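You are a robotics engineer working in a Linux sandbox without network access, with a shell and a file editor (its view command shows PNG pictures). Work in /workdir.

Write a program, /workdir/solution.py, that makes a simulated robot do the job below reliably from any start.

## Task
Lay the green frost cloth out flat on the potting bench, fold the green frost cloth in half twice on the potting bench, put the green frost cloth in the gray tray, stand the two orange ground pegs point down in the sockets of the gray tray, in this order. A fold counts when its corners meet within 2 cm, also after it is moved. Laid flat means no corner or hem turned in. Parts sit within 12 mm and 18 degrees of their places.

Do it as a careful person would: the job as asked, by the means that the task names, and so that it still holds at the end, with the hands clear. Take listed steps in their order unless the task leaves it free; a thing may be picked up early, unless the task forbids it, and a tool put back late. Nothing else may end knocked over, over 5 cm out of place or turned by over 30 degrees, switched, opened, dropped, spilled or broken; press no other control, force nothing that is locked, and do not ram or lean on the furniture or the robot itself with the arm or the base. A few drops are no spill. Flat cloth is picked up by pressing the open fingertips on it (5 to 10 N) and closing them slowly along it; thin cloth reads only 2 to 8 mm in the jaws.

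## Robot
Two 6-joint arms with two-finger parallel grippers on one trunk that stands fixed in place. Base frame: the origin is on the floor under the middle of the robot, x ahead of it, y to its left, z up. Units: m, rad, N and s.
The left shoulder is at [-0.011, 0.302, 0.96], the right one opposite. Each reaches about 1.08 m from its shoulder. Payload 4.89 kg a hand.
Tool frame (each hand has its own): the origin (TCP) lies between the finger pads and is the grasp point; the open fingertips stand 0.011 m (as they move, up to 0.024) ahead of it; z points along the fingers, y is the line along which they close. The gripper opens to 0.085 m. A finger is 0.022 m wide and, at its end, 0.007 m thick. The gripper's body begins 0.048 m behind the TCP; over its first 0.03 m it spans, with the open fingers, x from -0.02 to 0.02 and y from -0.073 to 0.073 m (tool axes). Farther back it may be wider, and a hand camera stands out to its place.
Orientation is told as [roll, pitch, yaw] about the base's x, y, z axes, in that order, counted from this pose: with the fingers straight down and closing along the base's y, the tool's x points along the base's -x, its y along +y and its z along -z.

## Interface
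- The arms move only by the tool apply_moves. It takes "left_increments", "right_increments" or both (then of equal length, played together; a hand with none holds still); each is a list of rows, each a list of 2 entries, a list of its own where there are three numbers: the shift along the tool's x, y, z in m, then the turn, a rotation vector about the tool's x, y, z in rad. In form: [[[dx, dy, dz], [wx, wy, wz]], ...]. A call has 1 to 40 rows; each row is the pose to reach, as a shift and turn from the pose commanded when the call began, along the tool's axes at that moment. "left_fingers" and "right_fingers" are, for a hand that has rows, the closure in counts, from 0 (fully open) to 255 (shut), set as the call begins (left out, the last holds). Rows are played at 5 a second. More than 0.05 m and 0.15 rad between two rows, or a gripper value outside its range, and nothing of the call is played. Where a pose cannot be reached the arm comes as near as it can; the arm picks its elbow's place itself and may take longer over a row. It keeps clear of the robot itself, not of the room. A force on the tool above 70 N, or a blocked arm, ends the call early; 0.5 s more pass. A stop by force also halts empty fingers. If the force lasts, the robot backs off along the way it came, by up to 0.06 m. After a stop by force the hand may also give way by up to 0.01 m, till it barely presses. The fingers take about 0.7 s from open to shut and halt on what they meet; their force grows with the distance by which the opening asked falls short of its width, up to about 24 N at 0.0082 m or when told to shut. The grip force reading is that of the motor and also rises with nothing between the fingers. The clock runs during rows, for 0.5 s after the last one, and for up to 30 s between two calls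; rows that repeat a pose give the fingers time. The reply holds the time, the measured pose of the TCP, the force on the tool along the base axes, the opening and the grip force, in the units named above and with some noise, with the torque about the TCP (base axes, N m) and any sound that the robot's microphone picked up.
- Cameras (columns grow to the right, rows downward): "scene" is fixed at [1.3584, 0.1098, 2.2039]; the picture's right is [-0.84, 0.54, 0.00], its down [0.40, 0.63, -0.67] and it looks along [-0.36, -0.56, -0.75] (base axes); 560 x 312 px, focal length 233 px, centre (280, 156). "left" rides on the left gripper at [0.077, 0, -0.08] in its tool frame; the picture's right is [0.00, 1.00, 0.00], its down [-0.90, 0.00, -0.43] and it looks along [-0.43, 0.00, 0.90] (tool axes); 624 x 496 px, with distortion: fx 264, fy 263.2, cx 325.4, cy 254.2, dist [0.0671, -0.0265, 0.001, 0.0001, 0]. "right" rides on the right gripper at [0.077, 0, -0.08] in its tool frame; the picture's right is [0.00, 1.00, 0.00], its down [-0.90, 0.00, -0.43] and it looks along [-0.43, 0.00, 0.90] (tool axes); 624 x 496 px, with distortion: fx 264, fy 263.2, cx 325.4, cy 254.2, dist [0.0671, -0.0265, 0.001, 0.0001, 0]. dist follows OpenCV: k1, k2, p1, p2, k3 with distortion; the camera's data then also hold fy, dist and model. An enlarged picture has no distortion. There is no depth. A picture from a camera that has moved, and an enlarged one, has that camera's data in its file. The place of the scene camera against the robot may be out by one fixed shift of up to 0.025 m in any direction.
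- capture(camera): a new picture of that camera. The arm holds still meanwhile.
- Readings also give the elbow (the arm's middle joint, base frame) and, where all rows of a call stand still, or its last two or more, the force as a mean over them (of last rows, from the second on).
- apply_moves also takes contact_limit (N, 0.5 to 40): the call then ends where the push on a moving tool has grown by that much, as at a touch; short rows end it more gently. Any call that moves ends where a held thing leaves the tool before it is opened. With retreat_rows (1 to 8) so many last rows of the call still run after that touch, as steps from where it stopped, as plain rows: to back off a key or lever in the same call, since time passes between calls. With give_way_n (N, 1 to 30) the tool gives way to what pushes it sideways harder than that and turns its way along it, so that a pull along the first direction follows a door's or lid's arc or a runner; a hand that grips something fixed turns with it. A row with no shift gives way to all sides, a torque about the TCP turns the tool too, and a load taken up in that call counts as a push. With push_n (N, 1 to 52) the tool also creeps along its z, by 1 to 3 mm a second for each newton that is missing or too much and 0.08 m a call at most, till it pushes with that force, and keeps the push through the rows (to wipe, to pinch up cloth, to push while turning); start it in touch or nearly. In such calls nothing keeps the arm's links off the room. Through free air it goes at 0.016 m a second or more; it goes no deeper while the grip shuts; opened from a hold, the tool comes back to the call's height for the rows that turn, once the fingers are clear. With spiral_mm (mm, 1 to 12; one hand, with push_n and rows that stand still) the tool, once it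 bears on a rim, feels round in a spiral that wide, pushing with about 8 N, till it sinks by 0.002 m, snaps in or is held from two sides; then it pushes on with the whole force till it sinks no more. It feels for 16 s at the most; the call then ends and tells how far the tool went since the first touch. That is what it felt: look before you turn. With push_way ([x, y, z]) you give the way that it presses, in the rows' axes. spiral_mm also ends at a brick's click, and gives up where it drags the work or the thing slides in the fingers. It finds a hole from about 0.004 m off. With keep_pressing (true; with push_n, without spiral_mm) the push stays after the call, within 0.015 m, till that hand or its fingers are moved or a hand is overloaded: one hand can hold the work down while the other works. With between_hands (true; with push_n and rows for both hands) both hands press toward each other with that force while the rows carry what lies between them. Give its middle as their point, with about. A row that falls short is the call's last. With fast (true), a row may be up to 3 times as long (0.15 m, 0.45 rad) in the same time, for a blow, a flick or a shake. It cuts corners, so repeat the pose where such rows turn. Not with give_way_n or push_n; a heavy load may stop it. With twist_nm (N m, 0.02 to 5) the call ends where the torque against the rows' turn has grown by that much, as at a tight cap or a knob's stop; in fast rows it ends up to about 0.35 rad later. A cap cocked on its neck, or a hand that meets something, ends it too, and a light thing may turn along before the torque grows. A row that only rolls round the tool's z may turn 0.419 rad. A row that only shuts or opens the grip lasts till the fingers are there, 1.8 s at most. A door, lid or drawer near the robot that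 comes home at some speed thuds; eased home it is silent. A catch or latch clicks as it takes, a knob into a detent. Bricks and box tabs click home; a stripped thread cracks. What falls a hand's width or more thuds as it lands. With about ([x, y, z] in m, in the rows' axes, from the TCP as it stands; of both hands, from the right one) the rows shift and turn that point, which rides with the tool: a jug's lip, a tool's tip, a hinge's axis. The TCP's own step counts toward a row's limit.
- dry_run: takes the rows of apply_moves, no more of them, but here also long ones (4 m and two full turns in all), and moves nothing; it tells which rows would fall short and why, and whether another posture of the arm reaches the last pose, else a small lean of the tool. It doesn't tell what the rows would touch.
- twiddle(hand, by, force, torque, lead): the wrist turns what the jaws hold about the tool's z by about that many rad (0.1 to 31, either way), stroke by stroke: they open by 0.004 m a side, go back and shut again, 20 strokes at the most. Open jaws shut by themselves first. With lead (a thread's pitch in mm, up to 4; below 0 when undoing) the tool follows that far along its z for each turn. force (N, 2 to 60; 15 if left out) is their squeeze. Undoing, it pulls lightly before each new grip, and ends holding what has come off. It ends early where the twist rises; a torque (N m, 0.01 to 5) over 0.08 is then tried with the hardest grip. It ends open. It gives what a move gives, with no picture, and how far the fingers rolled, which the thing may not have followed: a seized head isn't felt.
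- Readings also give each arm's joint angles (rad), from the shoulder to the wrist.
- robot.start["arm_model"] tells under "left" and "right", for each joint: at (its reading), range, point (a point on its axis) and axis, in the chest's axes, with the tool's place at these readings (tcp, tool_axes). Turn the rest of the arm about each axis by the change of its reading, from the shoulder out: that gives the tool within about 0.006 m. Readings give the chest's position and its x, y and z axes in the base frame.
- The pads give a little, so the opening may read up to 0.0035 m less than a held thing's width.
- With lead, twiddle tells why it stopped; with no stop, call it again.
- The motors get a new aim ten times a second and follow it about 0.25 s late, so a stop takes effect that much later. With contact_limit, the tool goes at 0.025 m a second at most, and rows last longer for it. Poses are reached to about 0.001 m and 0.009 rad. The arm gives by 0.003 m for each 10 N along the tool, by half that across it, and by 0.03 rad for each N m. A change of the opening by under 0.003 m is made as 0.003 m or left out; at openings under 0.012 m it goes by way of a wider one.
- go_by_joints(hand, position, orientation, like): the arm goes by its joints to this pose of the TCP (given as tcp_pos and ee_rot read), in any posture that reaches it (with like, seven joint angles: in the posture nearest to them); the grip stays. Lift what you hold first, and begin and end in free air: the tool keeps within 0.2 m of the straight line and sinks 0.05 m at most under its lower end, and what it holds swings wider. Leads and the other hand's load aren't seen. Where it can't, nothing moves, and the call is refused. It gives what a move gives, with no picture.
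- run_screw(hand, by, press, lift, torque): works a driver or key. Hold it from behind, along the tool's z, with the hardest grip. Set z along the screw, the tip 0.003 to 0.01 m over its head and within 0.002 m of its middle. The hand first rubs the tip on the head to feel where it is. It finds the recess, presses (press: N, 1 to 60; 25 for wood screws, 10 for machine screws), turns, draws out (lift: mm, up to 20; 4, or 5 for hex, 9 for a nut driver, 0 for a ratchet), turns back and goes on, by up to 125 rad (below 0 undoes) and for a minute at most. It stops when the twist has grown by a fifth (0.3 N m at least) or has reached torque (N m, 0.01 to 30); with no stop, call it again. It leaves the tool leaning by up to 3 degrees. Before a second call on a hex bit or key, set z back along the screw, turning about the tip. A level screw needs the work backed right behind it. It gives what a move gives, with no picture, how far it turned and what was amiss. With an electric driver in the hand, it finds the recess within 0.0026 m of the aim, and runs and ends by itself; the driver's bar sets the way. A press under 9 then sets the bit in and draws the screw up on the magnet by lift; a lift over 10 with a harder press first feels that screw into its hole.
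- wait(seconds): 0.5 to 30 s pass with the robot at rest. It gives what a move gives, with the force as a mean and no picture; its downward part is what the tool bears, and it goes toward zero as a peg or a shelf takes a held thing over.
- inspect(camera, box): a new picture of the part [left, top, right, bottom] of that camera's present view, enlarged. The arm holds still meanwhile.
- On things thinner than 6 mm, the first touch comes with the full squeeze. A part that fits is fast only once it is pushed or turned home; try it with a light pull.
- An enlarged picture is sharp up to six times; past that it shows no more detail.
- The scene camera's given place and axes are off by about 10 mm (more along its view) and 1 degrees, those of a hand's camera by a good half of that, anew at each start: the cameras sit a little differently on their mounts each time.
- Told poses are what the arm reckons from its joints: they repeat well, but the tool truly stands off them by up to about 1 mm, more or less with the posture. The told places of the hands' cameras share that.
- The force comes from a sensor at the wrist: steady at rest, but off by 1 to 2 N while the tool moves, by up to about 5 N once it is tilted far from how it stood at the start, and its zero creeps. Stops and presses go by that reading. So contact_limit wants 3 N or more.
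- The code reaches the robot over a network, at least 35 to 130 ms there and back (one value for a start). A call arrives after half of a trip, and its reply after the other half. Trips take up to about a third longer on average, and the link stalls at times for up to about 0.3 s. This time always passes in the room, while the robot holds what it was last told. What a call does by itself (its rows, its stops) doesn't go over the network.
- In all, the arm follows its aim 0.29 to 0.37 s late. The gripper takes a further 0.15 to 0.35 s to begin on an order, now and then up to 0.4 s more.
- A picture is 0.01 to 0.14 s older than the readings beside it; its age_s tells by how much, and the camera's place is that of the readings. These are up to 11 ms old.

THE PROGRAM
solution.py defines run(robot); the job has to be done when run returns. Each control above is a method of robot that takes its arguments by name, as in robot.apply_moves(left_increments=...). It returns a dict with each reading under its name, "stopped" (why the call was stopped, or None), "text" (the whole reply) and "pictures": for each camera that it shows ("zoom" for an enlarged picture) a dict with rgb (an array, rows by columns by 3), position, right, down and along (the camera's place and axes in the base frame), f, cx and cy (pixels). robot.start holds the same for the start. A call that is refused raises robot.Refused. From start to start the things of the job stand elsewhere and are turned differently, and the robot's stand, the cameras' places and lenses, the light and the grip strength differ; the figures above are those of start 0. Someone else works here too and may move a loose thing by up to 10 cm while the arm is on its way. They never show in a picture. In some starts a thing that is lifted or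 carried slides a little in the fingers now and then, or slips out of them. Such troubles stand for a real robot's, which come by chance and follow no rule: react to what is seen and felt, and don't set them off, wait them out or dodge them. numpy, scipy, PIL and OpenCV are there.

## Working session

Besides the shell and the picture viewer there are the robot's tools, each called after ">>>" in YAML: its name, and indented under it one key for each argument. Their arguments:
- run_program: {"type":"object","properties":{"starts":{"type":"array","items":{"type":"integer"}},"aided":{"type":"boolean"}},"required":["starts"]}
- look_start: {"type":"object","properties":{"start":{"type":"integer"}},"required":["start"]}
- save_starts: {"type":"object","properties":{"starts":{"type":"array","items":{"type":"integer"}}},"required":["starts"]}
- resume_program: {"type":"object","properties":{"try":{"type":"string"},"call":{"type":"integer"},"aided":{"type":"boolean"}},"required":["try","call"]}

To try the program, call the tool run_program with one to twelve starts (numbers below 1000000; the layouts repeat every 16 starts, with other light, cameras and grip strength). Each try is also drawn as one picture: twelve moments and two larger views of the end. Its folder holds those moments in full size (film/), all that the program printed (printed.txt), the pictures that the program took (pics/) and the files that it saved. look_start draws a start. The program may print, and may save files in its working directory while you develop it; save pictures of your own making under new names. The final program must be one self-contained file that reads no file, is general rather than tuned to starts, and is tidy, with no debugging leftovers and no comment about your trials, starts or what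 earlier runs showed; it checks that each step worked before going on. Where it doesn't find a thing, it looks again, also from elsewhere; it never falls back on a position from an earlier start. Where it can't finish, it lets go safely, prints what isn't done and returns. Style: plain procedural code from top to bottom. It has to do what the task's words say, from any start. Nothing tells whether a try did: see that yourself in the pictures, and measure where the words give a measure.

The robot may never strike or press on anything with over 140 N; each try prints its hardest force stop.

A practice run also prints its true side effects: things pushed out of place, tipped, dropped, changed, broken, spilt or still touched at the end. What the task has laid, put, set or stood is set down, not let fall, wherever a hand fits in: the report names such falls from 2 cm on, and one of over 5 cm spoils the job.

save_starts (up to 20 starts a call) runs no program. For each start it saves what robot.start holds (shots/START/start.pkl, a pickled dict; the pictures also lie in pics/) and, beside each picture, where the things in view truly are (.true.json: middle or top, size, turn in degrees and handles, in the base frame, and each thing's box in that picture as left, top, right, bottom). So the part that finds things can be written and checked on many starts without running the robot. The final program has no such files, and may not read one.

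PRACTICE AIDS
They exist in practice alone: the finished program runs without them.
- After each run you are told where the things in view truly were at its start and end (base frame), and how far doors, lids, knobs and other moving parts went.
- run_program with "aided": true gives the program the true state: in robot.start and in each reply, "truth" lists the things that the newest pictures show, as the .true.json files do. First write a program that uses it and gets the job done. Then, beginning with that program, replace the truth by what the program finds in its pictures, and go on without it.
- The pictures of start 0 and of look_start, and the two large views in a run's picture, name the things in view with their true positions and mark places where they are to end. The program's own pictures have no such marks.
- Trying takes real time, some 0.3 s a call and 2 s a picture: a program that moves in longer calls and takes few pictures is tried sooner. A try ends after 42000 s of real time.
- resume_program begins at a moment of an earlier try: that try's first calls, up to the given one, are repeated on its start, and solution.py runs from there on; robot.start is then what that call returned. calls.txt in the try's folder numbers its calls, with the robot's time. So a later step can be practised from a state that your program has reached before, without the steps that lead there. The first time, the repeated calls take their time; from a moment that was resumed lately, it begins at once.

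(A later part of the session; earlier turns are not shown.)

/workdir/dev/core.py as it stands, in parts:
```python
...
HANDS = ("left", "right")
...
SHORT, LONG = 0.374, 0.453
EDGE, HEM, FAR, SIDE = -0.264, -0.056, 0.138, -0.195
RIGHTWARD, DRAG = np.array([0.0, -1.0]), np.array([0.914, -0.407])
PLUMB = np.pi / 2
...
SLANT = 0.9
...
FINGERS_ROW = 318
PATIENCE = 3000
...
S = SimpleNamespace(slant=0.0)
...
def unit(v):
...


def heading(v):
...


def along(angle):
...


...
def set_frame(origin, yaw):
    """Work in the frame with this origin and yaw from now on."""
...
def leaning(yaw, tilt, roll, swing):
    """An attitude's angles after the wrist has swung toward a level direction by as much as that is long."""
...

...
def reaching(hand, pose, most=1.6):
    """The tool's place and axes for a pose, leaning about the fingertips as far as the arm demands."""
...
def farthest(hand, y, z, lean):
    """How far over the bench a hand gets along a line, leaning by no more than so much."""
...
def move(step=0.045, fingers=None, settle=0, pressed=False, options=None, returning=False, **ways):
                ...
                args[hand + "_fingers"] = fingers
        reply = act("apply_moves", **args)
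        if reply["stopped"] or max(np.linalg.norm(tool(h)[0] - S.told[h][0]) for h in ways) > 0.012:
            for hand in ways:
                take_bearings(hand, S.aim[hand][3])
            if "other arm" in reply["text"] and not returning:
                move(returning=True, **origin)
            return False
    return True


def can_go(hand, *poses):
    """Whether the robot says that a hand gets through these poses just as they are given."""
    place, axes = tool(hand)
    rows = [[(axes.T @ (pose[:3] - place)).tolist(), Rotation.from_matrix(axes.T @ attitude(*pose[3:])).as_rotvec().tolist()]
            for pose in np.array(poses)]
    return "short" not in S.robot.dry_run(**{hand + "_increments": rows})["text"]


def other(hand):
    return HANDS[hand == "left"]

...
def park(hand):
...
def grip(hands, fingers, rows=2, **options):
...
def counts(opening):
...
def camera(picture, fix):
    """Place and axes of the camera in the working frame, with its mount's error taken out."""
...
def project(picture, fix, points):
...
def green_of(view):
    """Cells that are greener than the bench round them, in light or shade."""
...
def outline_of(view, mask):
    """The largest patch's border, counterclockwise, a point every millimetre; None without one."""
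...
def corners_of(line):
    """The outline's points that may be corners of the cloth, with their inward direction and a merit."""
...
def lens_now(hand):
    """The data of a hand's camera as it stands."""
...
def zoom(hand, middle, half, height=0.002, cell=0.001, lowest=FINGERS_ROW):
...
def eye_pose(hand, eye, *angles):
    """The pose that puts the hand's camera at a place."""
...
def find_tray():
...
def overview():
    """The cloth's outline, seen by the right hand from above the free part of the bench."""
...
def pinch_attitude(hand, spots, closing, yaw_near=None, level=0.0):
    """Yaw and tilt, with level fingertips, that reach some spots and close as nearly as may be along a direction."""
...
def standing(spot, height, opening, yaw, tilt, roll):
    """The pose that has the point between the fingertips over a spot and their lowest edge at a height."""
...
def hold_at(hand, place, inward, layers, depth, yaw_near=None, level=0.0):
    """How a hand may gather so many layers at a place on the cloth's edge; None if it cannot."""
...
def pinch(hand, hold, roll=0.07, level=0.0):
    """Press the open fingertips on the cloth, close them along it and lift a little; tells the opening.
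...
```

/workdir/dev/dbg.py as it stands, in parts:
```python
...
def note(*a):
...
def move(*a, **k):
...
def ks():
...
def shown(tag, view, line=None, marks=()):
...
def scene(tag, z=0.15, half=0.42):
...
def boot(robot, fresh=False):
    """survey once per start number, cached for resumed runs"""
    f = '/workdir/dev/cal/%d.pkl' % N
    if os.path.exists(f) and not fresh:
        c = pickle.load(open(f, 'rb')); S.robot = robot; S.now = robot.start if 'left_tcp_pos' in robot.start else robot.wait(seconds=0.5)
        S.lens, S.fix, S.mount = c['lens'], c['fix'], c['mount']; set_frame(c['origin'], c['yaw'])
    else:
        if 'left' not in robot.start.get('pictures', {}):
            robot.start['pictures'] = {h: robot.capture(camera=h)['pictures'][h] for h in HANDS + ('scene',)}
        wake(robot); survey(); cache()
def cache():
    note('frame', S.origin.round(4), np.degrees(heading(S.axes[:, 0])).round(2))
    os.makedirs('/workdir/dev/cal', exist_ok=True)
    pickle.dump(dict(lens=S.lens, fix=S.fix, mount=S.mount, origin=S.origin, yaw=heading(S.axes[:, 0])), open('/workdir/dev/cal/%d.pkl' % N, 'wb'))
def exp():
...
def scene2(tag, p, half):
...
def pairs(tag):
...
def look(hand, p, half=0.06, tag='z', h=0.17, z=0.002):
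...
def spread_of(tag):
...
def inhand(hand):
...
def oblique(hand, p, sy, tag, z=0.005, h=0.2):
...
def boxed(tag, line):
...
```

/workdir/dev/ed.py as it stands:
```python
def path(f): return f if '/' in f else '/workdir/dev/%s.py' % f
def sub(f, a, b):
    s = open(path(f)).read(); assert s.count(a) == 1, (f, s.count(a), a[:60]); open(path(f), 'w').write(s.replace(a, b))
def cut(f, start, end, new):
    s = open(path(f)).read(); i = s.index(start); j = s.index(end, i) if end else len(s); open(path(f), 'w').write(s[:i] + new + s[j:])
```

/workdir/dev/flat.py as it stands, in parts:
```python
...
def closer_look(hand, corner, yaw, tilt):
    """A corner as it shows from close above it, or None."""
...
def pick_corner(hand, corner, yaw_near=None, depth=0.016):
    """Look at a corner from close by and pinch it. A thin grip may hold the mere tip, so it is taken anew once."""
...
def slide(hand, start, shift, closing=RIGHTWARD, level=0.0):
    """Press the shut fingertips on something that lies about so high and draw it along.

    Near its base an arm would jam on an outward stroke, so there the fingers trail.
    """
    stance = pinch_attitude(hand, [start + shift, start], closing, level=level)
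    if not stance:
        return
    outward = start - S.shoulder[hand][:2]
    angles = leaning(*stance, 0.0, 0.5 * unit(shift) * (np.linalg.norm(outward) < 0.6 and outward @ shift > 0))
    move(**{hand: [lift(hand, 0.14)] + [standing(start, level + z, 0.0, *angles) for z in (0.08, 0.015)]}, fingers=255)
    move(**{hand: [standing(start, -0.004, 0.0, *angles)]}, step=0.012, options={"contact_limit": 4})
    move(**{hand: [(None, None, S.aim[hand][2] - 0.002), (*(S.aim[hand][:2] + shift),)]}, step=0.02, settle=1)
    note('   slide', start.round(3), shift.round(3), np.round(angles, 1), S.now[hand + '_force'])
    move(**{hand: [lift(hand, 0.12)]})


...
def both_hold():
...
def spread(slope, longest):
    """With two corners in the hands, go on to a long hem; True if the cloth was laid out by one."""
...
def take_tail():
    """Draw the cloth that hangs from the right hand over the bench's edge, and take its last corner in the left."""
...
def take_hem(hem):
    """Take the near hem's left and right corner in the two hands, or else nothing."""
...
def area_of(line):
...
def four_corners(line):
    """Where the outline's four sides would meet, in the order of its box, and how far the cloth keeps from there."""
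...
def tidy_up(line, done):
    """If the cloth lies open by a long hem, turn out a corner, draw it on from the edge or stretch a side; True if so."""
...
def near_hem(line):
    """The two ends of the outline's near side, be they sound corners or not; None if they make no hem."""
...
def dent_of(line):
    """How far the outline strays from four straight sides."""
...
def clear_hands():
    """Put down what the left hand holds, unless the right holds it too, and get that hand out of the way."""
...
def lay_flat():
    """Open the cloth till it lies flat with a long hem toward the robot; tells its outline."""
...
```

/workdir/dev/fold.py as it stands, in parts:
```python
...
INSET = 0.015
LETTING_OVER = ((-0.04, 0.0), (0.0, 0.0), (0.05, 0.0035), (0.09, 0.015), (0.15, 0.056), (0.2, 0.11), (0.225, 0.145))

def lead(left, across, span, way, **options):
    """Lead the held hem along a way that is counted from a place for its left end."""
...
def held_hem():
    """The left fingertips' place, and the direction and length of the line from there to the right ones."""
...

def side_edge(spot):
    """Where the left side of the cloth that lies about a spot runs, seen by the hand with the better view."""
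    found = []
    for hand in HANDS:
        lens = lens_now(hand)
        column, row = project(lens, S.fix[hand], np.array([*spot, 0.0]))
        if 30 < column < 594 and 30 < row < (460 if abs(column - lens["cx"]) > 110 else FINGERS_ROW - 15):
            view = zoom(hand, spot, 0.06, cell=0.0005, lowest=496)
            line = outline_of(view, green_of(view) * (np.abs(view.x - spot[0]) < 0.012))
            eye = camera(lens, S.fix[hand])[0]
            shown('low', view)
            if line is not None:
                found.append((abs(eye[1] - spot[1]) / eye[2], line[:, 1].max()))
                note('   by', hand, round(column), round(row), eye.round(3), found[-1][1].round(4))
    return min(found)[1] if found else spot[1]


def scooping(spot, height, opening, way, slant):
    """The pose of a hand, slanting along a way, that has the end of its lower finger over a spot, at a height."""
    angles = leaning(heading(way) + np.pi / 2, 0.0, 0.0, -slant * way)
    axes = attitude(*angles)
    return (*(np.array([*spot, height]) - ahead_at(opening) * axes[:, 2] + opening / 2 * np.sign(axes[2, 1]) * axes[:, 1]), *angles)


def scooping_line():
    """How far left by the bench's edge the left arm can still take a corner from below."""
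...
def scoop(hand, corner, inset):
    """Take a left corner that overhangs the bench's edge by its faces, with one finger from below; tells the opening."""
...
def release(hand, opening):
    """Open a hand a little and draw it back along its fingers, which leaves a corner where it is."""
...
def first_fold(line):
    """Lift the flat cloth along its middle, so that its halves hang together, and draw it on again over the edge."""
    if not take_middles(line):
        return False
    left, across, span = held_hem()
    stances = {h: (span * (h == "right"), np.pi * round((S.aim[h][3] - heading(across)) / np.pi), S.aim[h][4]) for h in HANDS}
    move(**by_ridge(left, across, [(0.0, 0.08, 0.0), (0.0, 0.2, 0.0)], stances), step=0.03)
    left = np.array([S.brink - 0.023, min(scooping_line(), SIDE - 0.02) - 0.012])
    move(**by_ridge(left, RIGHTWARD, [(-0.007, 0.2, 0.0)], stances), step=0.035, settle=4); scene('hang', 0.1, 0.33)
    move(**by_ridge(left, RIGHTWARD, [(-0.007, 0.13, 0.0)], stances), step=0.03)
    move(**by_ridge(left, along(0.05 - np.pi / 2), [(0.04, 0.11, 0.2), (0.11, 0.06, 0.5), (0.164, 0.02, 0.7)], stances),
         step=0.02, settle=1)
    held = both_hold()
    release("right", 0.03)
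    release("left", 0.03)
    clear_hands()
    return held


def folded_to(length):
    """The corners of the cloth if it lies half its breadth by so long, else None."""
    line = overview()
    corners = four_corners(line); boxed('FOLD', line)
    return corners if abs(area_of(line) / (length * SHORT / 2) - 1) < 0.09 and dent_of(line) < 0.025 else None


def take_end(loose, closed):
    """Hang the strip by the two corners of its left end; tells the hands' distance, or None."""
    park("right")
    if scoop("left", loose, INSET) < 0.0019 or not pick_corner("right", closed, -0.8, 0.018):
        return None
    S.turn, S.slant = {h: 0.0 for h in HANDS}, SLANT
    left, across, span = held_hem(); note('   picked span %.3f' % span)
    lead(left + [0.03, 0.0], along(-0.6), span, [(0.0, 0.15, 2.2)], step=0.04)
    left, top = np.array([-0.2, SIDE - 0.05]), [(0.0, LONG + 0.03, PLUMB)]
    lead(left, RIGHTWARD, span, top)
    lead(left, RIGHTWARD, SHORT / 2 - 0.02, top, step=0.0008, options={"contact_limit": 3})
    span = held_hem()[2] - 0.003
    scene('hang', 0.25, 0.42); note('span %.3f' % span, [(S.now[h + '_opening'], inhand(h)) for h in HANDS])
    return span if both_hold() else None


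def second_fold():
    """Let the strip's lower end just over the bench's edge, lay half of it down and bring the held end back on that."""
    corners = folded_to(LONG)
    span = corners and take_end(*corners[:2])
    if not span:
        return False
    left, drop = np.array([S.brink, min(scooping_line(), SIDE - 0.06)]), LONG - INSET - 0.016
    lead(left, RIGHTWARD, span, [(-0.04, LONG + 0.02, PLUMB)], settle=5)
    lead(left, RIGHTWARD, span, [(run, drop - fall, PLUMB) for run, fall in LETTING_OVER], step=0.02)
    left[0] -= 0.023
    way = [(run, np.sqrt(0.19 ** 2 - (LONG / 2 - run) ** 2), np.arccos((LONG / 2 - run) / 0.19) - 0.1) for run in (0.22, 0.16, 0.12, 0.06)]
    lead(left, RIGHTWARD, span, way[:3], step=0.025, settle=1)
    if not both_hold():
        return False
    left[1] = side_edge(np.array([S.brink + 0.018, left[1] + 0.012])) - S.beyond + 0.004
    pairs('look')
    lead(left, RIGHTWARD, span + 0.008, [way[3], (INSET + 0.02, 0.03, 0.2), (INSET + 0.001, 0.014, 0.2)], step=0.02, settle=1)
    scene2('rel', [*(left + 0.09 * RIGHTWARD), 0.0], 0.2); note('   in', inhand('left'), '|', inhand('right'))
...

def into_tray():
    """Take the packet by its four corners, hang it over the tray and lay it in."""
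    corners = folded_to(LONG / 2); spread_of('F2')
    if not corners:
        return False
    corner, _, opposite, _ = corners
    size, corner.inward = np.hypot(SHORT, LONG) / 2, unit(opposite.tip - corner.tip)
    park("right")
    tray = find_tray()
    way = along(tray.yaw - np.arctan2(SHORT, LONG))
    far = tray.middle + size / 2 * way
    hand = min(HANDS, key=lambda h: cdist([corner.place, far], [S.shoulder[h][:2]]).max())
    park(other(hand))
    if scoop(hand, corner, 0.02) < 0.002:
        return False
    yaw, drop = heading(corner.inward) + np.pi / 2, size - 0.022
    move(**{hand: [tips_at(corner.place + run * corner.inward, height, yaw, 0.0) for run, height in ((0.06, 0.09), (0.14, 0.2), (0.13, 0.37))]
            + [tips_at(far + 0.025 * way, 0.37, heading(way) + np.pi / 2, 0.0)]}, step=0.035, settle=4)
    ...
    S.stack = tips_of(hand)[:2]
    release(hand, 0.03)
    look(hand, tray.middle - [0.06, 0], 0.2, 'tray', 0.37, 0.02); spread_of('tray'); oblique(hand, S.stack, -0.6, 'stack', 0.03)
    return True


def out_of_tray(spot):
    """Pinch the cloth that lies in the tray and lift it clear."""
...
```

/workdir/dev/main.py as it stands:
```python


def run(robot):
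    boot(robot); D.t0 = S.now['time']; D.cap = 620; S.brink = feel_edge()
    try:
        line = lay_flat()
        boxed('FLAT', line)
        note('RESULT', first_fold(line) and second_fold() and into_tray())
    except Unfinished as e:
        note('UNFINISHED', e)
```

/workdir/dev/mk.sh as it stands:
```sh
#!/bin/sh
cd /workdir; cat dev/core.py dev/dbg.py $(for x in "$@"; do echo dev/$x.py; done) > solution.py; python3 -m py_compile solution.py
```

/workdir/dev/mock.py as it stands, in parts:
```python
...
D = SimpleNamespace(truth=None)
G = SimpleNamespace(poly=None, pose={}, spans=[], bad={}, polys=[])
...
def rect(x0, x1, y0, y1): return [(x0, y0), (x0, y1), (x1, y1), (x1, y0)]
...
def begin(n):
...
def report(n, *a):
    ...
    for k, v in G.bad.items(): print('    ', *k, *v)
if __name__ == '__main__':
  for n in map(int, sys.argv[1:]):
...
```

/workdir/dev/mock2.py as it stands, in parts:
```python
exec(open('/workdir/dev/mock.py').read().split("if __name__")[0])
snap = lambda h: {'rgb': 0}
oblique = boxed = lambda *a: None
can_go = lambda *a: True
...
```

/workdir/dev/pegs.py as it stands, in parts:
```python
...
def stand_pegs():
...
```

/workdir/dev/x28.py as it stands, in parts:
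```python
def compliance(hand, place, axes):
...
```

```bash
cd /workdir; python3 - <<'E'
import sys; sys.path.insert(0,'dev')
from ed import *
sub('fold', "(0.2, 0.11), (0.225, 0.145))", "(0.2, 0.11), (0.255, 0.175))\nTURNING_BACK = ((0.245, 0.16, 1.45), (0.19, 0.15, 1.1), (0.1, 0.15, 0.8))")
cut('fold', 'def side_edge', 'def scooping(', '''def side_edge(spot):
    """Where the left side of the cloth that lies about a spot runs, seen by the hand with the better view."""
    found = []
    for hand in HANDS:
        lens = lens_now(hand)
        column, row = project(lens, S.fix[hand], np.array([*spot, 0.0]))
        if 30 < column < 594 and 30 < row < (460 if abs(column - lens["cx"]) > 110 else FINGERS_ROW - 15):
            view = zoom(hand, spot + 0.02 * RIGHTWARD, 0.085, cell=0.0006, lowest=496)
            line = outline_of(view, green_of(view) * (np.abs(view.x - spot[0]) < 0.012))
            eye = camera(lens, S.fix[hand])[0]
            shown('low', view)
            if line is not None:
                found.append((abs(eye[1] - spot[1]) / eye[2], line[:, 1].max()))
                note('   by', hand, round(column), round(row), eye.round(3), found[-1][1].round(4))
    return min(found)[1] if found else spot[1]


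''')
sub('fold', """    left, across, span = held_hem()
    stances = {h: (span * (h == "right"),""", """    left, across, span = held_hem()
    span = max(span, LONG - 0.03)
    stances = {h: (span * (h == "right"),""")
cut('fold', 'def folded_to', 'def into_tray', '''def folded_to(length):
    """The corners of the cloth if it lies half its breadth by so long, else None."""
    line = overview()
    corners = four_corners(line); boxed('FOLD', line)
    return corners if abs(area_of(line) / (length * SHORT / 2) - 1) < 0.09 and dent_of(line) < 0.025 else None


def pick_fold(corner):
    """Pinch the strip's closed corner across the fold, which takes both layers equally far from the hem."""
    for depth in (0.012, 0.012, 0.016):
        hold = hold_at("right", corner.place, corner.inward, 1, 0.018, -0.8)
        corner = hold and closer_look("right", corner, hold.yaw, hold.tilt)
        if not corner:
            return False
        lengthwise, crosswise = (along(heading(corner.inward) + turn) for turn in (np.pi / 4, -np.pi / 4))
        hold = hold_at("right", corner.place + 0.014 * lengthwise, crosswise, 2, depth, -1.5)
        if hold and pinch("right", hold) > 0.0017:
            return True
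        grip(["right"], counts(0.04))
    return False


def take_end(loose, closed):
    """Hang the strip by the two corners of its left end; tells the hands' distance, or None."""
    park("right")
    if scoop("left", loose, INSET) < 0.0019 or not (pick_fold(closed) if D.v2 else pick_corner("right", closed, -0.8, 0.018)):
        return None
    S.turn, S.slant = {h: 0.0 for h in HANDS}, SLANT
    left, across, span = held_hem()
    span -= 0.002
    lead(left + [0.03, 0.0], along(-0.6), span, [(0.0, 0.15, 2.2)], step=0.04)
    lead(np.array([-0.2, SIDE - 0.05]), RIGHTWARD, span, [(0.0, LONG + 0.03, PLUMB)])
    scene('hang', 0.25, 0.42); note('span %.3f' % span, 'V2' * D.v2, [(S.now[h + '_opening'], inhand(h)) for h in HANDS])
    return span if both_hold() else None


def second_fold():
    """Let the strip's lower end just over the bench's edge, lay more than half of it down and roll the rest back."""
    corners = folded_to(LONG)
    span = corners and take_end(*corners[:2])
    if not span:
        return False
    left, drop = np.array([S.brink, min(scooping_line(), SIDE - 0.06)]), LONG - INSET - 0.016
    lead(left, RIGHTWARD, span, [(-0.04, LONG + 0.02, PLUMB)], settle=5)
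    lead(left, RIGHTWARD, span, [(run, drop - fall, PLUMB) for run, fall in LETTING_OVER], step=0.02)
    lead(left, RIGHTWARD, span, TURNING_BACK, step=0.025, settle=1)
    if not both_hold():
        return False
    plumb = left[1] + 0.013
    side = side_edge(np.array([S.brink + 0.018, plumb]))
    left, across = np.array([S.brink - 0.023, side - S.beyond + 0.004]), along(2 * (plumb - side) / LONG - np.pi / 2)
    pairs('look %.3f' % (plumb - side))
    lead(left, across, span + 0.008, [(0.06, 0.09, 0.4), (INSET + 0.02, 0.03, 0.2), (INSET + 0.001, 0.014, 0.2)],
         step=0.02, settle=1)
    scene2('rel', [*(left + 0.09 * RIGHTWARD), 0.0], 0.2); note('   in', inhand('left'), '|', inhand('right'))
    held = both_hold()
    release("right", 0.045)
    release("left", 0.025)
    clear_hands()
    return held


''')
sub('fold', """    look(hand, tray.middle - [0.06, 0], 0.2, 'tray', 0.37, 0.02); spread_of('tray'); oblique(hand, S.stack, -0.6, 'stack', 0.03)
    return True
""", """    return True


def packet_in_tray():
    \"\"\"The outline of the cloth in the tray, in the tray's own axes; None if it does not show there.\"\"\"
    park("right")
    tray = find_tray()
    move(left=[eye_pose("left", (*(tray.middle - [0.03, 0.0]), 0.36), 0.0, 0.0)], settle=1)
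    view = zoom("left", tray.middle, 0.17, 0.025, 0.0006)
    line = outline_of(view, green_of(view))
    shown('tray', view); spread_of('tray'); dump('tray', view, tray=tray); line is not None and boxed('TRAY', line)
    return None if line is None else (line - tray.middle) @ np.array([along(tray.yaw), along(tray.yaw + np.pi / 2)]).T
""")
open('dev/dbg.py','a').write('''def dump(tag, view, **more):
    pickle.dump(dict(rgb=view.rgb, shown=view.shown, corner=view.corner, cell=view.cell, K=ks() if D.truth else None, **{k: vars(v) for k, v in more.items()}), open('%02d_%s.pkl' % (D.k, tag), 'wb'))
D.v2 = N % 2
''')
sub('dbg', "S.lens, S.fix, S.mount = c['lens'], c['fix'], c['mount']; set_frame(c['origin'], c['yaw'])", "S.lens, S.fix, S.mount = c['lens'], c['fix'], c['mount']; set_frame(c['origin'], c['yaw']); S.brink = c.get('brink') or -0.2845")
sub('dbg', "pickle.dump(dict(lens=S.lens,", "pickle.dump(dict(brink=S.brink, lens=S.lens,")
open('dev/main.py','w').write('''

def run(robot):
    global PATIENCE
    boot(robot); PATIENCE = 800
    try:
        while S.now['time'] < PATIENCE - 60:
            line = lay_flat()
            boxed('FLAT', line)
            ok = first_fold(line) and second_fold() and into_tray()
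            note('RESULT', ok)
            if ok:
                line = packet_in_tray()
                if S.now['time'] > 650:
                    stand_pegs(); note('PEGS'); return
                D.v2 = 1 - D.v2
                out_of_tray(S.stack)
    except Unfinished as e:
        note('UNFINISHED', e)
''')
sub('mock2', "oblique = boxed = lambda *a: None", "oblique = boxed = dump = lambda *a, **k: None\nD.v2 = 1")
E
python3 dev/mock2.py 14 0 1 9 5 11 10 7 2>&1 | cut -c1-220
```

```text
14 t 133 [True, ' scoop left [-0.291 -0.22 ] beyond 0.015 0.9 0.0', ('r', np.float64(-1.6), np.float64(0.0), [-0.12, -0.22]), True, ' scoop left [-0.291 -0.265] beyond 0.015 0.9 0.0', True]
0 t 146 [True, ' scoop left [-0.291 -0.22 ] beyond 0.015 0.9 0.0', ('r', np.float64(-1.6), np.float64(0.0), [-0.12, -0.22]), True, ' scoop right [-0.291 -0.265] beyond 0.015 0.9 0.0', True]
1 t 176 [True, ' scoop left [-0.291 -0.22 ] beyond 0.015 0.9 0.0', ('r', np.float64(-1.6), np.float64(0.0), [-0.12, -0.22]), True, ' scoop right [-0.291 -0.265] beyond 0.015 0.9 0.0', True]
     strain left lead<second_fold 0.0 [[-0.05, -0.25, 0.25], [-0.02, -0.43, 0.26]]
9 t 173 [True, ' scoop left [-0.291 -0.22 ] beyond 0.015 0.9 0.0', ('r', np.float64(-1.6), np.float64(0.0), [-0.12, -0.22]), True, ' scoop right [-0.291 -0.265] beyond 0.015 0.9 0.0', True]
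5 t 133 [True, ' scoop left [-0.291 -0.22 ] beyond 0.015 0.9 0.0', ('r', np.float64(-1.6), np.float64(0.0), [-0.12, -0.22]), True, ' scoop left [-0.291 -0.265] beyond 0.015 0.9 0.0', True]
11 t 150 [True, ' scoop left [-0.291 -0.27 ] beyond 0.015 0.6 0.0', ('r', np.float64(-1.6), np.float64(0.0), [-0.12, -0.27]), True, ' scoop left [-0.291 -0.275] beyond 0.015 0.7 0.0', True]
     beam left scoop<take_end 0.01 [[-0.28, -0.28, -0.0], [-0.13, -0.8, 0.36]]
     strain left park<clear_hands 0.009 [[-0.18, 0.03, 0.26], [-0.26, -0.48, 0.11]]
     beam left scoop<into_tray 0.011 [[-0.29, -0.28, 0.0], [-0.13, -0.8, 0.36]]
     beamk left scoop<into_tray 0.005 [[-0.29, -0.28, 0.0], [-0.13, -0.8, 0.36]]
10 t 132 [True, ' scoop left [-0.291 -0.22 ] beyond 0.015 0.7 0.0', ('r', np.float64(-1.6), np.float64(0.0), [-0.12, -0.22]), True, ' scoop left [-0.291 -0.265] beyond 0.015 0.8 0.0', True]
7 t 134 [True, ' scoop left [-0.291 -0.22 ] beyond 0.015 0.9 0.0', ('r', np.float64(-1.6), np.float64(0.0), [-0.12, -0.22]), True, ' scoop left [-0.291 -0.265] beyond 0.015 0.9 0.0', True]
```

```bash
cd /workdir; cat > dev/mock3.py <<'E'
exec(open('/workdir/dev/mock.py').read().split("if __name__")[0])
import re
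for n in map(int, sys.argv[1:]):
    begin(n); r = []; D.thick = 0
    note = lambda *a: r.append(' '.join(map(str, a))[:60]) if re.search('no stance|slide', str(a[0])) else None
    G.poly = rect(-0.2, -0.05, -0.3, -0.55); r.append(pick_corner('right', corners_of(overview())[0]))
    G.poly = [(-0.235, -0.25), (-0.19, -0.35), (-0.1, -0.35), (-0.12, -0.23)]; G.pulls = 4; r.append(take_tail())
    S.turn = {h: np.pi/2 for h in HANDS}; G.spans = [0.55, 0.43]
    G.polys = [[(-0.264, -0.21), (-0.264, -0.73), (0.0, -0.53), (-0.04, -0.47), (0.0, -0.42)]]; r.append(spread(PLUMB, 0.6)); clear_hands()
    G.poly = rect(-0.22, 0.1, -0.19, -0.64); take_hem(near_hem(overview())); G.spans = [0.435]; r.append(spread(0.0, 0.48)); clear_hands()
    e = min(FAR, farthest("left", SIDE, 0.01, 0.65)); d = defaultdict(list)
    for a, b in ((min(e, 0.09), min(e, 0.09)), (0.09, 0.05), (0.07, 0.11)):
        G.poly = [(-0.29, -0.19), (-0.29, -0.64), (b, -0.64), (a, -0.19)]; r.append(tidy_up(overview(), d))
    for poly in ([(-0.24, -0.2), (-0.24, -0.62), (0.134, -0.643), (0.134, -0.19)], [(-0.24, -0.19), (-0.24, -0.643), (0.134, -0.62), (0.134, -0.19)], [(-0.24, -0.19), (-0.24, -0.643), (0.134, -0.643), (0.11, -0.19)], [(-0.24, -0.19), (-0.24, -0.643), (0.11, -0.643), (0.134, -0.19)]):
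        G.poly = poly; r.append(tidy_up(overview(), defaultdict(list)))
    report(n, re.sub(r' +', ' ', str(r)))
E
python3 dev/mock3.py 14 0 1 9 11 2>&1 | cut -c1-700
```

```text
14 t 226 [True, True, True, True, ' slide [ 0.061 -0.27 ] [0.048 0.003] [ 3. -0.5 0. ] [0, ', True, ' slide [ 0.028 -0.559] [ 0.088 -0.01 ] [-0. 0.1 0. ] [0', True, ' slide [ 0.048 -0.271] [0.068 0.005] [ 3. -0.5 0. ] [0, ', True, ' slide [-0.212 -0.592] [ 0. -0.031] [-0. -0. 0.] [0, 0', True, ' slide [ 0.105 -0.592] [ 0. -0.021] [-0. 0.1 0. ] [0', True, ' slide [ 0.082 -0.218] [0.022 0. ] [ 3. -0.6 0. ] [0, ', True, ' slide [ 0.081 -0.615] [0.022 0. ] [-0. 0.1 0. ] [0, ', True]
0 t 212 [True, True, True, True, ' slide [-0.029 -0.27 ] [0.05 0.003] [ 0. -0. 0.] [0, 0, ', True, ' slide [ 0.028 -0.559] [ 0.088 -0.01 ] [0. 0.2 0. ] [0, 0', True, ' slide [ 0.048 -0.271] [0.068 0.005] [0. 0.1 0. ] [0, 0, ', True, ' slide [-0.212 -0.592] [ 0. -0.031] [ 0. -0. 0.] [0, 0', True, ' slide [ 0.105 -0.592] [ 0. -0.021] [0. 0.2 0. ] [0, 0', True, ' slide [ 0.082 -0.218] [0.022 0. ] [0. 0.1 0. ] [0, 0, ', True, ' slide [ 0.081 -0.615] [0.022 0. ] [-0. 0.2 0. ] [0, ', True]
1 t 228 [True, True, True, True, ' slide [-0.089 -0.27 ] [0.05 0.003] [-0. -0.5 -0. ] [0, ', True, ' slide [ 0.028 -0.559] [ 0.088 -0.01 ] [ 0. -0.5 0.1] [0', True, ' slide [ 0.048 -0.271] [0.068 0.005] [-0. -0.5 -0. ] [0, ', True, ' slide [-0.212 -0.592] [ 0. -0.031] [ 0. -0. 0.5] [0', True, ' slide [ 0.105 -0.592] [ 0. -0.021] [ 0. -0. 0.5] [0', True, ' slide [ 0.082 -0.218] [0.022 0. ] [-0. -0. 0.] [0, 0, ', True, ' slide [ 0.081 -0.615] [0.022 0. ] [ 0. -0.5 0. ] [0, ', True]
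9 t 227 [True, True, True, True, ' slide [-0.069 -0.27 ] [0.05 0.003] [-0. -0.5 -0. ] [0, ', True, ' slide [ 0.028 -0.559] [ 0.088 -0.01 ] [ 0. -0.5 0.1] [0', True, ' slide [ 0.048 -0.271] [0.068 0.005] [ 0. -0. 0.] [0, 0, ', True, ' slide [-0.212 -0.592] [ 0. -0.031] [ 0. -0. 0.] [0, 0', True, ' slide [ 0.105 -0.592] [ 0. -0.021] [ 0. -0. 0.] [0, 0', True, ' slide [ 0.082 -0.218] [0.022 0. ] [-0. -0. 0.] [0, 0, ', True, ' slide [ 0.081 -0.615] [0.022 0. ] [ 0. -0.5 0. ] [0, ', True]
11 t 239 [True, True, True, True, ' slide [ 0.061 -0.27 ] [0.048 0.003] [ 0. -0. 0.] [0, 0, ', True, ' slide [ 0.028 -0.559] [ 0.088 -0.01 ] [ 0. -0.5 0.1] [0', True, ' slide [ 0.048 -0.271] [0.068 0.005] [ 0. -0. 0.] [0, 0, ', True, ' slide [-0.212 -0.592] [ 0. -0.031] [-0. -0. 0.] [0, 0', True, ' slide [ 0.105 -0.592] [ 0. -0.021] [-0. 0.1 0. ] [0', True, ' slide [ 0.082 -0.218] [0.022 0. ] [ 0. -0. 0.] [0, 0, ', True, ' slide [ 0.081 -0.615] [0.022 0. ] [-0. -0.4 -0. ] [0, ', True]
```

```bash
cd /workdir; sed -n '/^def compliance/,/^def run/p' dev/x28.py; cat dev/kin.py | head -30
```

```text
def compliance(hand, place, axes):
    links = skeleton(hand, place, axes); side = np.array([*along(arm_span(hand, place, axes)[1] + np.pi / 2), 0]); tip = place + TIP * axes[:, 2]
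    J = [np.cross(ax, tip - p) / np.sqrt(k) for ax, p, k in (((0, 0, 1), links[0], 2000), (side, links[0], 2000), (side, links[30], 2000), (side, links[40], 500), (unit(links[60] - links[50]), links[60], 500))]
    return np.array(J).T @ np.array(J) * 1000


def fine_pinch(hand, hold, roll, tag, stage=0.004, press=0.002):
    spot, stance = hold.place + hold.depth * hold.inward, (hold.yaw, hold.tilt, roll * hold.side)
    wide = 0.042
    move(**{hand: [lift(hand, 0.1)] + [tips_at(spot, z, *stance) for z in (0.08, 0.015)]}, fingers=counts(wide), settle=3)
    zero = wrench(hand)
    move(**{hand: [tips_at(spot, -0.015, *stance)]}, step=0.01, options={"contact_limit": 4})
    C = compliance(hand, *tool(hand)); i3 = np.array([*hold.inward, 0])
    note(tag, 'spot', spot.round(3), 'r %.2f' % np.linalg.norm(spot - S.shoulder[hand][:2]), 'in', hold.inward.round(2), np.round(stance, 2), 'Czz %.3f Czi %.3f' % (C[2, 2], C[2] @ i3), 'tipz %.4f' % tips_of(hand)[2], (wrench(hand) - zero)[0].round(0))
    p0 = tool(hand)[0]; up = tool(hand)[1][2]
    act('apply_moves', **{hand + '_increments': [[(up * -press).tolist(), [0, 0, 0]]] * 2}); out = []
    for opening in [None, *np.arange(wide - stage, 0.008, -stage)]:
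        if opening: grip([hand], counts(opening), rows=1)
        f = (wrench(hand) - zero)[0]; d = (tool(hand)[0] - p0) * 1000
        out.append('%.0f: F%.0f,%.0f d%.1f,%.1f' % (S.now[hand + '_opening'] * 1000, f @ i3, f[2], d @ i3, d[2]))
        if S.now['stopped']: break
    note('   ', ' | '.join(out))
    move(**{hand: [lift(hand, 0.08)]}, fingers=counts(0.05))


def run(robot):
import sys, pickle, numpy as np
np.set_printoptions(suppress=True, precision=3, linewidth=200)
exec(open('/workdir/dev/core.py').read())
note = lambda *a: None
LAY = {0:(0.864,-0.05,0),1:(0.752,-0.399,-45),9:(0.823,-0.328,-45),2:(0.764,0.25,0),3:(0.814,0.2,0),7:(0.714,0.2,0),5:(0.914,0.2,0),8:(0.714,0.3,0),10:(0.714,0.35,0),11:(0.514,0.3,0),13:(0.814,0.15,0),14:(0.864,0.25,0),15:(0.664,0.25,0)}
def layout(n):
    x, y, a = LAY[n]; S.origin = np.array([x, y, 0.8]); S.axes = Rotation.from_euler('z', np.radians(a)).as_matrix()
    S.shoulder = {h: to_bench([0.06, s*0.42, 0.96]) for h, s in zip(HANDS, (1, -1))}
def skeleton(hand, place, axes):
    span, bearing = arm_span(hand, place, axes)
    side = np.array([*along(bearing + np.pi / 2), 0]); offset = (-0.134 if hand == 'left' else 0.134) * side
    base, centre = S.shoulder[hand], place - 0.242 * axes[:, 2]
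    wrist = centre - 0.1 * unit(np.cross(axes[:, 2], side))
    way = unit(wrist - offset - base); run = min(0.425, (span**2 + 0.425**2 - 0.392**2) / (2*span))
    elbow = base + run*way + np.sqrt(0.425**2 - run**2) * np.cross(way, side)
    joints = np.array([base, base+offset, elbow+offset, elbow, wrist-offset, wrist, centre, place-0.06*axes[:, 2], place+axes@[0.06, 0, -0.08]])
    return np.concatenate([np.linspace(a, b, 12) for a, b in zip(joints, joints[1:])])
def clearance(l, r, names=False):
    P = {h: np.array([*p, 0, 0, 0][:6], float) for h, p in zip(HANDS, (l, r))}
    a, b = (skeleton(h, P[h][:3], reaching(h, P[h])) for h in HANDS)
    d = np.linalg.norm(a[:, None] - b[None], axis=2); i, j = np.unravel_index(d.argmin(), d.shape)
    N = 'shoulder upper elbow fore w1 w2 tool cam'.split()
    return (round(d.min(), 3), N[i//12], N[j//12]) if names else d.min()
if __name__ == '__main__':
    h = np.pi/2
    for n, l, r, ok in [(1, (-0.28,-0.2,0.3,-h), (-0.27,-0.47,0.31,h), 0), (1, (-0.16,-0.24,0.33,-h), (-0.16,-0.69,0.33,h), 0), (1, (-0.21,-0.2,0.25,0), (-0.2,-0.67,0.26,0), 0),
        (1, (-0.2,-0.26,0.03,0.81,0.3), (0.058,-0.564,0.23,0.66), 0), (0, (-0.24,-0.31,0.1,-0.17,0.3), (0.03,-0.55,0.23,0.66), 0), (0, (-0.3,-0.2,0.045,-np.pi), (-0.11,-0.18,0.13,2.39), 0),
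        (1, (-0.3,-0.2,0.045,0), (-0.3,-0.75,0.045,0), 1), (1, (-0.266,-0.2,0.17,0), (-0.266,-0.79,0.17,0), 1), (1, (-0.3,-0.2,0.045,0), (-0.1,-0.37,0.03,h), 1), (9, (-0.264,-0.2,0.23,-h), (-0.264,-0.61,0.23,h), 1),
        (1, (-0.21,-0.237,0.03,0.66,0.2), (0.058,-0.564,0.23,0.66), 1), (0, (-0.3,-0.2,0.15,0), (-0.3,-0.6,0.15,0), 1)]:
        layout(n); print(n, 'ok' if ok else 'BLOCK', clearance(l, r, True))
```

```bash
cd /workdir; cat > dev/t15.py <<'E'
exec(open('/workdir/dev/mock.py').read().split("if __name__")[0])
exec(open('/workdir/dev/x28.py').read().split("def fine_pinch")[0])
for n, spot, d, tr in [(1,(-0.07,-0.4),(1,0),0),(1,(-0.07,-0.4),(1,0),0.5),(1,(0.05,-0.4),(1,0),0),(1,(0.05,-0.4),(1,0),0.5),(11,(-0.11,-0.667),(1,0),0),(1,(0.05,-0.27),(1,0),0),(1,(0.1,-0.27),(1,0),0),(7,(0.07,-0.4),(1,0),0),(7,(0.07,-0.55),(1,0),0),(14,(0.07,-0.42),(1,0),0),(14,(0.06,-0.27),(1,0),0),(14,(0.08,-0.218),(1,0),0),(10,(0.06,-0.27),(1,0),0),(5,(0.06,-0.27),(1,0),0),(0,(0.06,-0.27),(1,0),0),(1,(-0.2,-0.42),(-1,0),0),(0,(-0.2,-0.42),(-1,0),0),(1,(-0.2,-0.59),(0,-1),0),(1,(-0.2,-0.59),(0,-1),0.5),(9,(-0.2,-0.59),(0,-1),0),(11,(-0.2,-0.59),(0,-1),0)]:
    begin(n); spot=np.array(spot); d=np.array(d,float)
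    st=pinch_attitude('right',[spot+0.05*d,spot],RIGHTWARD); ang=leaning(*st,0.0,tr*d)
    p,a=reaching('right',np.array(standing(spot,0,0,*ang))); C=compliance('right',p,a)
    print(n,spot,d,tr,'r %.2f'%np.linalg.norm(spot-S.shoulder['right'][:2]),np.round(ang,1),'Czz %.2f ratio %.2f'%(C[2,2],C[2]@[*d,0]/C[2,2]))
E
python3 dev/t15.py
```

```text
1 [-0.07 -0.4 ] [1. 0.] 0 r 0.42 [-0. -0.  0.] Czz 0.15 ratio 1.18
1 [-0.07 -0.4 ] [1. 0.] 0.5 r 0.42 [-0.  -0.5 -0. ] Czz 0.11 ratio 0.68
1 [ 0.05 -0.4 ] [1. 0.] 0 r 0.53 [-0. -0.  0.] Czz 0.22 ratio 0.89
1 [ 0.05 -0.4 ] [1. 0.] 0.5 r 0.53 [-0.  -0.5 -0. ] Czz 0.18 ratio 0.50
11 [-0.11  -0.667] [1. 0.] 0 r 0.35 [ 0. -0.  0.] Czz 0.13 ratio 1.36
1 [ 0.05 -0.27] [1. 0.] 0 r 0.57 [-0. -0.  0.] Czz 0.25 ratio 0.80
1 [ 0.1  -0.27] [1. 0.] 0 r 0.62 [ 0. -0.  0.] Czz 0.28 ratio 0.72
7 [ 0.07 -0.4 ] [1. 0.] 0 r 0.76 [-0. -0.  0.] Czz 0.39 ratio 0.54
7 [ 0.07 -0.55] [1. 0.] 0 r 0.73 [-0. -0.  0.] Czz 0.37 ratio 0.58
14 [ 0.07 -0.42] [1. 0.] 0 r 0.91 [-0.   0.3  0. ] Czz 0.61 ratio 0.41
14 [ 0.06 -0.27] [1. 0.] 0 r 0.95 [ 3.  -0.5  0. ] Czz 0.70 ratio 0.34
14 [ 0.08  -0.218] [1. 0.] 0 r 0.99 [ 3.  -0.8  0. ] Czz 0.79 ratio 0.26
10 [ 0.06 -0.27] [1. 0.] 0 r 0.87 [0.  0.1 0. ] Czz 0.53 ratio 0.39
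5 [ 0.06 -0.27] [1. 0.] 0 r 0.98 [ 2.9 -0.7  0. ] Czz 0.76 ratio 0.30
0 [ 0.06 -0.27] [1. 0.] 0 r 0.87 [-0.   0.1  0. ] Czz 0.52 ratio 0.43
1 [-0.2  -0.42] [-1.  0.] 0 r 0.29 [ 0.  -0.1  0. ] Czz 0.09 ratio -1.59
0 [-0.2  -0.42] [-1.  0.] 0 r 0.61 [ 0. -0.  0.] Czz 0.27 ratio -0.72
1 [-0.2  -0.59] [ 0. -1.] 0 r 0.29 [ 0. -0.  0.] Czz 0.11 ratio 1.11
1 [-0.2  -0.59] [ 0. -1.] 0.5 r 0.29 [ 0.  -0.   0.5] Czz 0.05 ratio 0.91
9 [-0.2  -0.59] [ 0. -1.] 0 r 0.27 [ 0. -0.  0.] Czz 0.11 ratio 0.70
11 [-0.2  -0.59] [ 0. -1.] 0 r 0.29 [ 0. -0.  0.] Czz 0.11 ratio 0.02
```

```bash
cd /workdir; python3 - <<'E'
import sys; sys.path.insert(0,'dev')
from ed import *
sub('flat', "0.5 * unit(shift) * (np.linalg.norm(outward) < 0.6 and outward @ shift > 0))", "0.7 * unit(outward) * (np.linalg.norm(outward) < 0.62 and unit(outward) @ unit(shift) > 0.3))")
sub('flat', """    move(**{hand: [(None, None, S.aim[hand][2] - 0.002), (*(S.aim[hand][:2] + shift),)]}, step=0.02, settle=1)
""", """    move(**{hand: [(None, None, S.aim[hand][2] - 0.002)]})
    move(**{hand: [(*(S.aim[hand][:2] + shift),)]}, step=0.01, pressed=True, options={"contact_limit": 25})
""")
sub('flat', """    angles = leaning(*stance, 0.0, 0.7 * unit(outward) * (np.linalg.norm(outward) < 0.62 and unit(outward) @ unit(shift) > 0.3))
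""", """    jams = np.linalg.norm(outward) < 0.62 and unit(outward) @ unit(shift) > 0.3
    angles = leaning(*stance, 0.0, 0.7 * unit(outward) * jams)
""")
E
sed -n '/^def slide/,/^def turn_out/p' dev/flat.py; python3 dev/mock3.py 1 9 11 2>&1 | cut -c1-300; python3 dev/mock2.py 1 14 | cut -c1-200
```

```text
def slide(hand, start, shift, closing=RIGHTWARD, level=0.0):
    """Press the shut fingertips on something that lies about so high and draw it along.

    Near its base an arm would jam on an outward stroke, so there the fingers trail.
    """
    stance = pinch_attitude(hand, [start + shift, start], closing, level=level)
    if not stance:
        return
    outward = start - S.shoulder[hand][:2]
    jams = np.linalg.norm(outward) < 0.62 and unit(outward) @ unit(shift) > 0.3
    angles = leaning(*stance, 0.0, 0.7 * unit(outward) * jams)
    move(**{hand: [lift(hand, 0.14)] + [standing(start, level + z, 0.0, *angles) for z in (0.08, 0.015)]}, fingers=255)
    move(**{hand: [standing(start, -0.004, 0.0, *angles)]}, step=0.012, options={"contact_limit": 4})
    move(**{hand: [(None, None, S.aim[hand][2] - 0.002)]})
    move(**{hand: [(*(S.aim[hand][:2] + shift),)]}, step=0.01, pressed=True, options={"contact_limit": 25})
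    note('   slide', start.round(3), shift.round(3), np.round(angles, 1), S.now[hand + '_force'])
    move(**{hand: [lift(hand, 0.12)]})


def turn_out(corner):
1 t 234 [True, True, True, True, ' slide [-0.089 -0.27 ] [0.05 0.003] [-0.1 -0.6 -0.4] [0, ', True, ' slide [ 0.028 -0.559] [ 0.088 -0.01 ] [ 0. -0.7 0.1] [0', True, ' slide [ 0.048 -0.271] [0.068 0.005] [-0.1 -0.6 -0.3] [0, ', True, ' slide [-0.212 -0.592] [ 0. -0.031] [ 0.1 -0.7 0.3] [0', True, ' 
     spout right slide<tidy_up 0.021 [[-0.45, 0.51, 0.36], [0.12, -0.62, 0.02]]
9 t 232 [True, True, True, True, ' slide [-0.069 -0.27 ] [0.05 0.003] [-0.1 -0.5 -0.5] [0, ', True, ' slide [ 0.028 -0.559] [ 0.088 -0.01 ] [-0. -0.7 -0.1] [0', True, ' slide [ 0.048 -0.271] [0.068 0.005] [-0.1 -0.6 -0.4] [0, ', True, ' slide [-0.212 -0.592] [ 0. -0.031] [ 0. -0. 0.] [0, 0', True, '
     spout right slide<tidy_up 0.017 [[-0.45, 0.41, 0.36], [0.12, -0.62, 0.02]]
11 t 241 [True, True, True, True, ' slide [ 0.061 -0.27 ] [0.048 0.003] [ 0. -0. 0.] [0, 0, ', True, ' slide [ 0.028 -0.559] [ 0.088 -0.01 ] [-0.1 -0.7 -0.3] [0', True, ' slide [ 0.048 -0.271] [0.068 0.005] [ 0. -0. 0.] [0, 0, ', True, ' slide [-0.212 -0.592] [ 0. -0.031] [-0. -0. 0.] [0, 0', True, 
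     spout right slide<tidy_up 0.002 [[-0.3, 0.54, 0.36], [0.12, -0.61, 0.02]]
1 t 175 [True, ' scoop left [-0.291 -0.22 ] beyond 0.015 0.9 0.0', ('r', np.float64(-1.6), np.float64(0.0), [-0.12, -0.22]), ' by left 134 197 [-0.135 -0.145 0.19 ] -0.2042', ' by right 328 167 [-0.18
     strain left lead<second_fold 0.0 [[-0.05, -0.25, 0.25], [-0.02, -0.43, 0.26]]
14 t 133 [True, ' scoop left [-0.291 -0.22 ] beyond 0.015 0.9 0.0', ('r', np.float64(-1.6), np.float64(0.0), [-0.12, -0.22]), ' by left 148 187 [-0.126 -0.148 0.187] -0.2042', ' by right 328 167 [-0.1
```

```bash
cd /workdir; python3 - <<'E'
import sys; sys.path.insert(0,'dev')
from ed import *
sub('flat', """    jams = np.linalg.norm(outward) < 0.62 and unit(outward) @ unit(shift) > 0.3
    angles = leaning(*stance, 0.0, 0.7 * unit(outward) * jams)
""", """    trail = np.interp(np.linalg.norm(outward), (0.48, 0.66), (0.7, 0.0)) * (unit(outward) @ unit(shift) > 0.3)
    angles = leaning(*stance, 0.0, trail * unit(outward))
""")
sub('fold', """    left, across = np.array([S.brink - 0.023, side - S.beyond + 0.004]), along(2 * (plumb - side) / LONG - np.pi / 2)
""", """    skew = np.clip((plumb - side) / LONG, -0.12, 0.12)
    left, across = np.array([S.brink - 0.023, side - S.beyond + 0.004]), along(2 * skew - np.pi / 2)
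""")
E
python3 dev/mock3.py 1 9 11 2>&1 | cut -c1-100; python3 dev/mock2.py 1 14 | cut -c1-100; dev/mk.sh flat fold pegs main; python3 -m pyflakes solution.py 2>&1 | head
```

```text
1 t 232 [True, True, True, True, ' slide [-0.089 -0.27 ] [0.05 0.003] [-0.1 -0.6 -0.4] [0, ', True, 
9 t 230 [True, True, True, True, ' slide [-0.069 -0.27 ] [0.05 0.003] [-0.1 -0.4 -0.4] [0, ', True, 
11 t 241 [True, True, True, True, ' slide [ 0.061 -0.27 ] [0.048 0.003] [ 0. -0. 0.] [0, 0, ', True,
1 t 175 [True, ' scoop left [-0.291 -0.22 ] beyond 0.015 0.9 0.0', ('r', np.float64(-1.6), np.float6
     strain left lead<second_fold 0.0 [[-0.05, -0.25, 0.25], [-0.02, -0.43, 0.26]]
14 t 133 [True, ' scoop left [-0.291 -0.22 ] beyond 0.015 0.9 0.0', ('r', np.float64(-1.6), np.float
python3.13: No module named pyflakes
```

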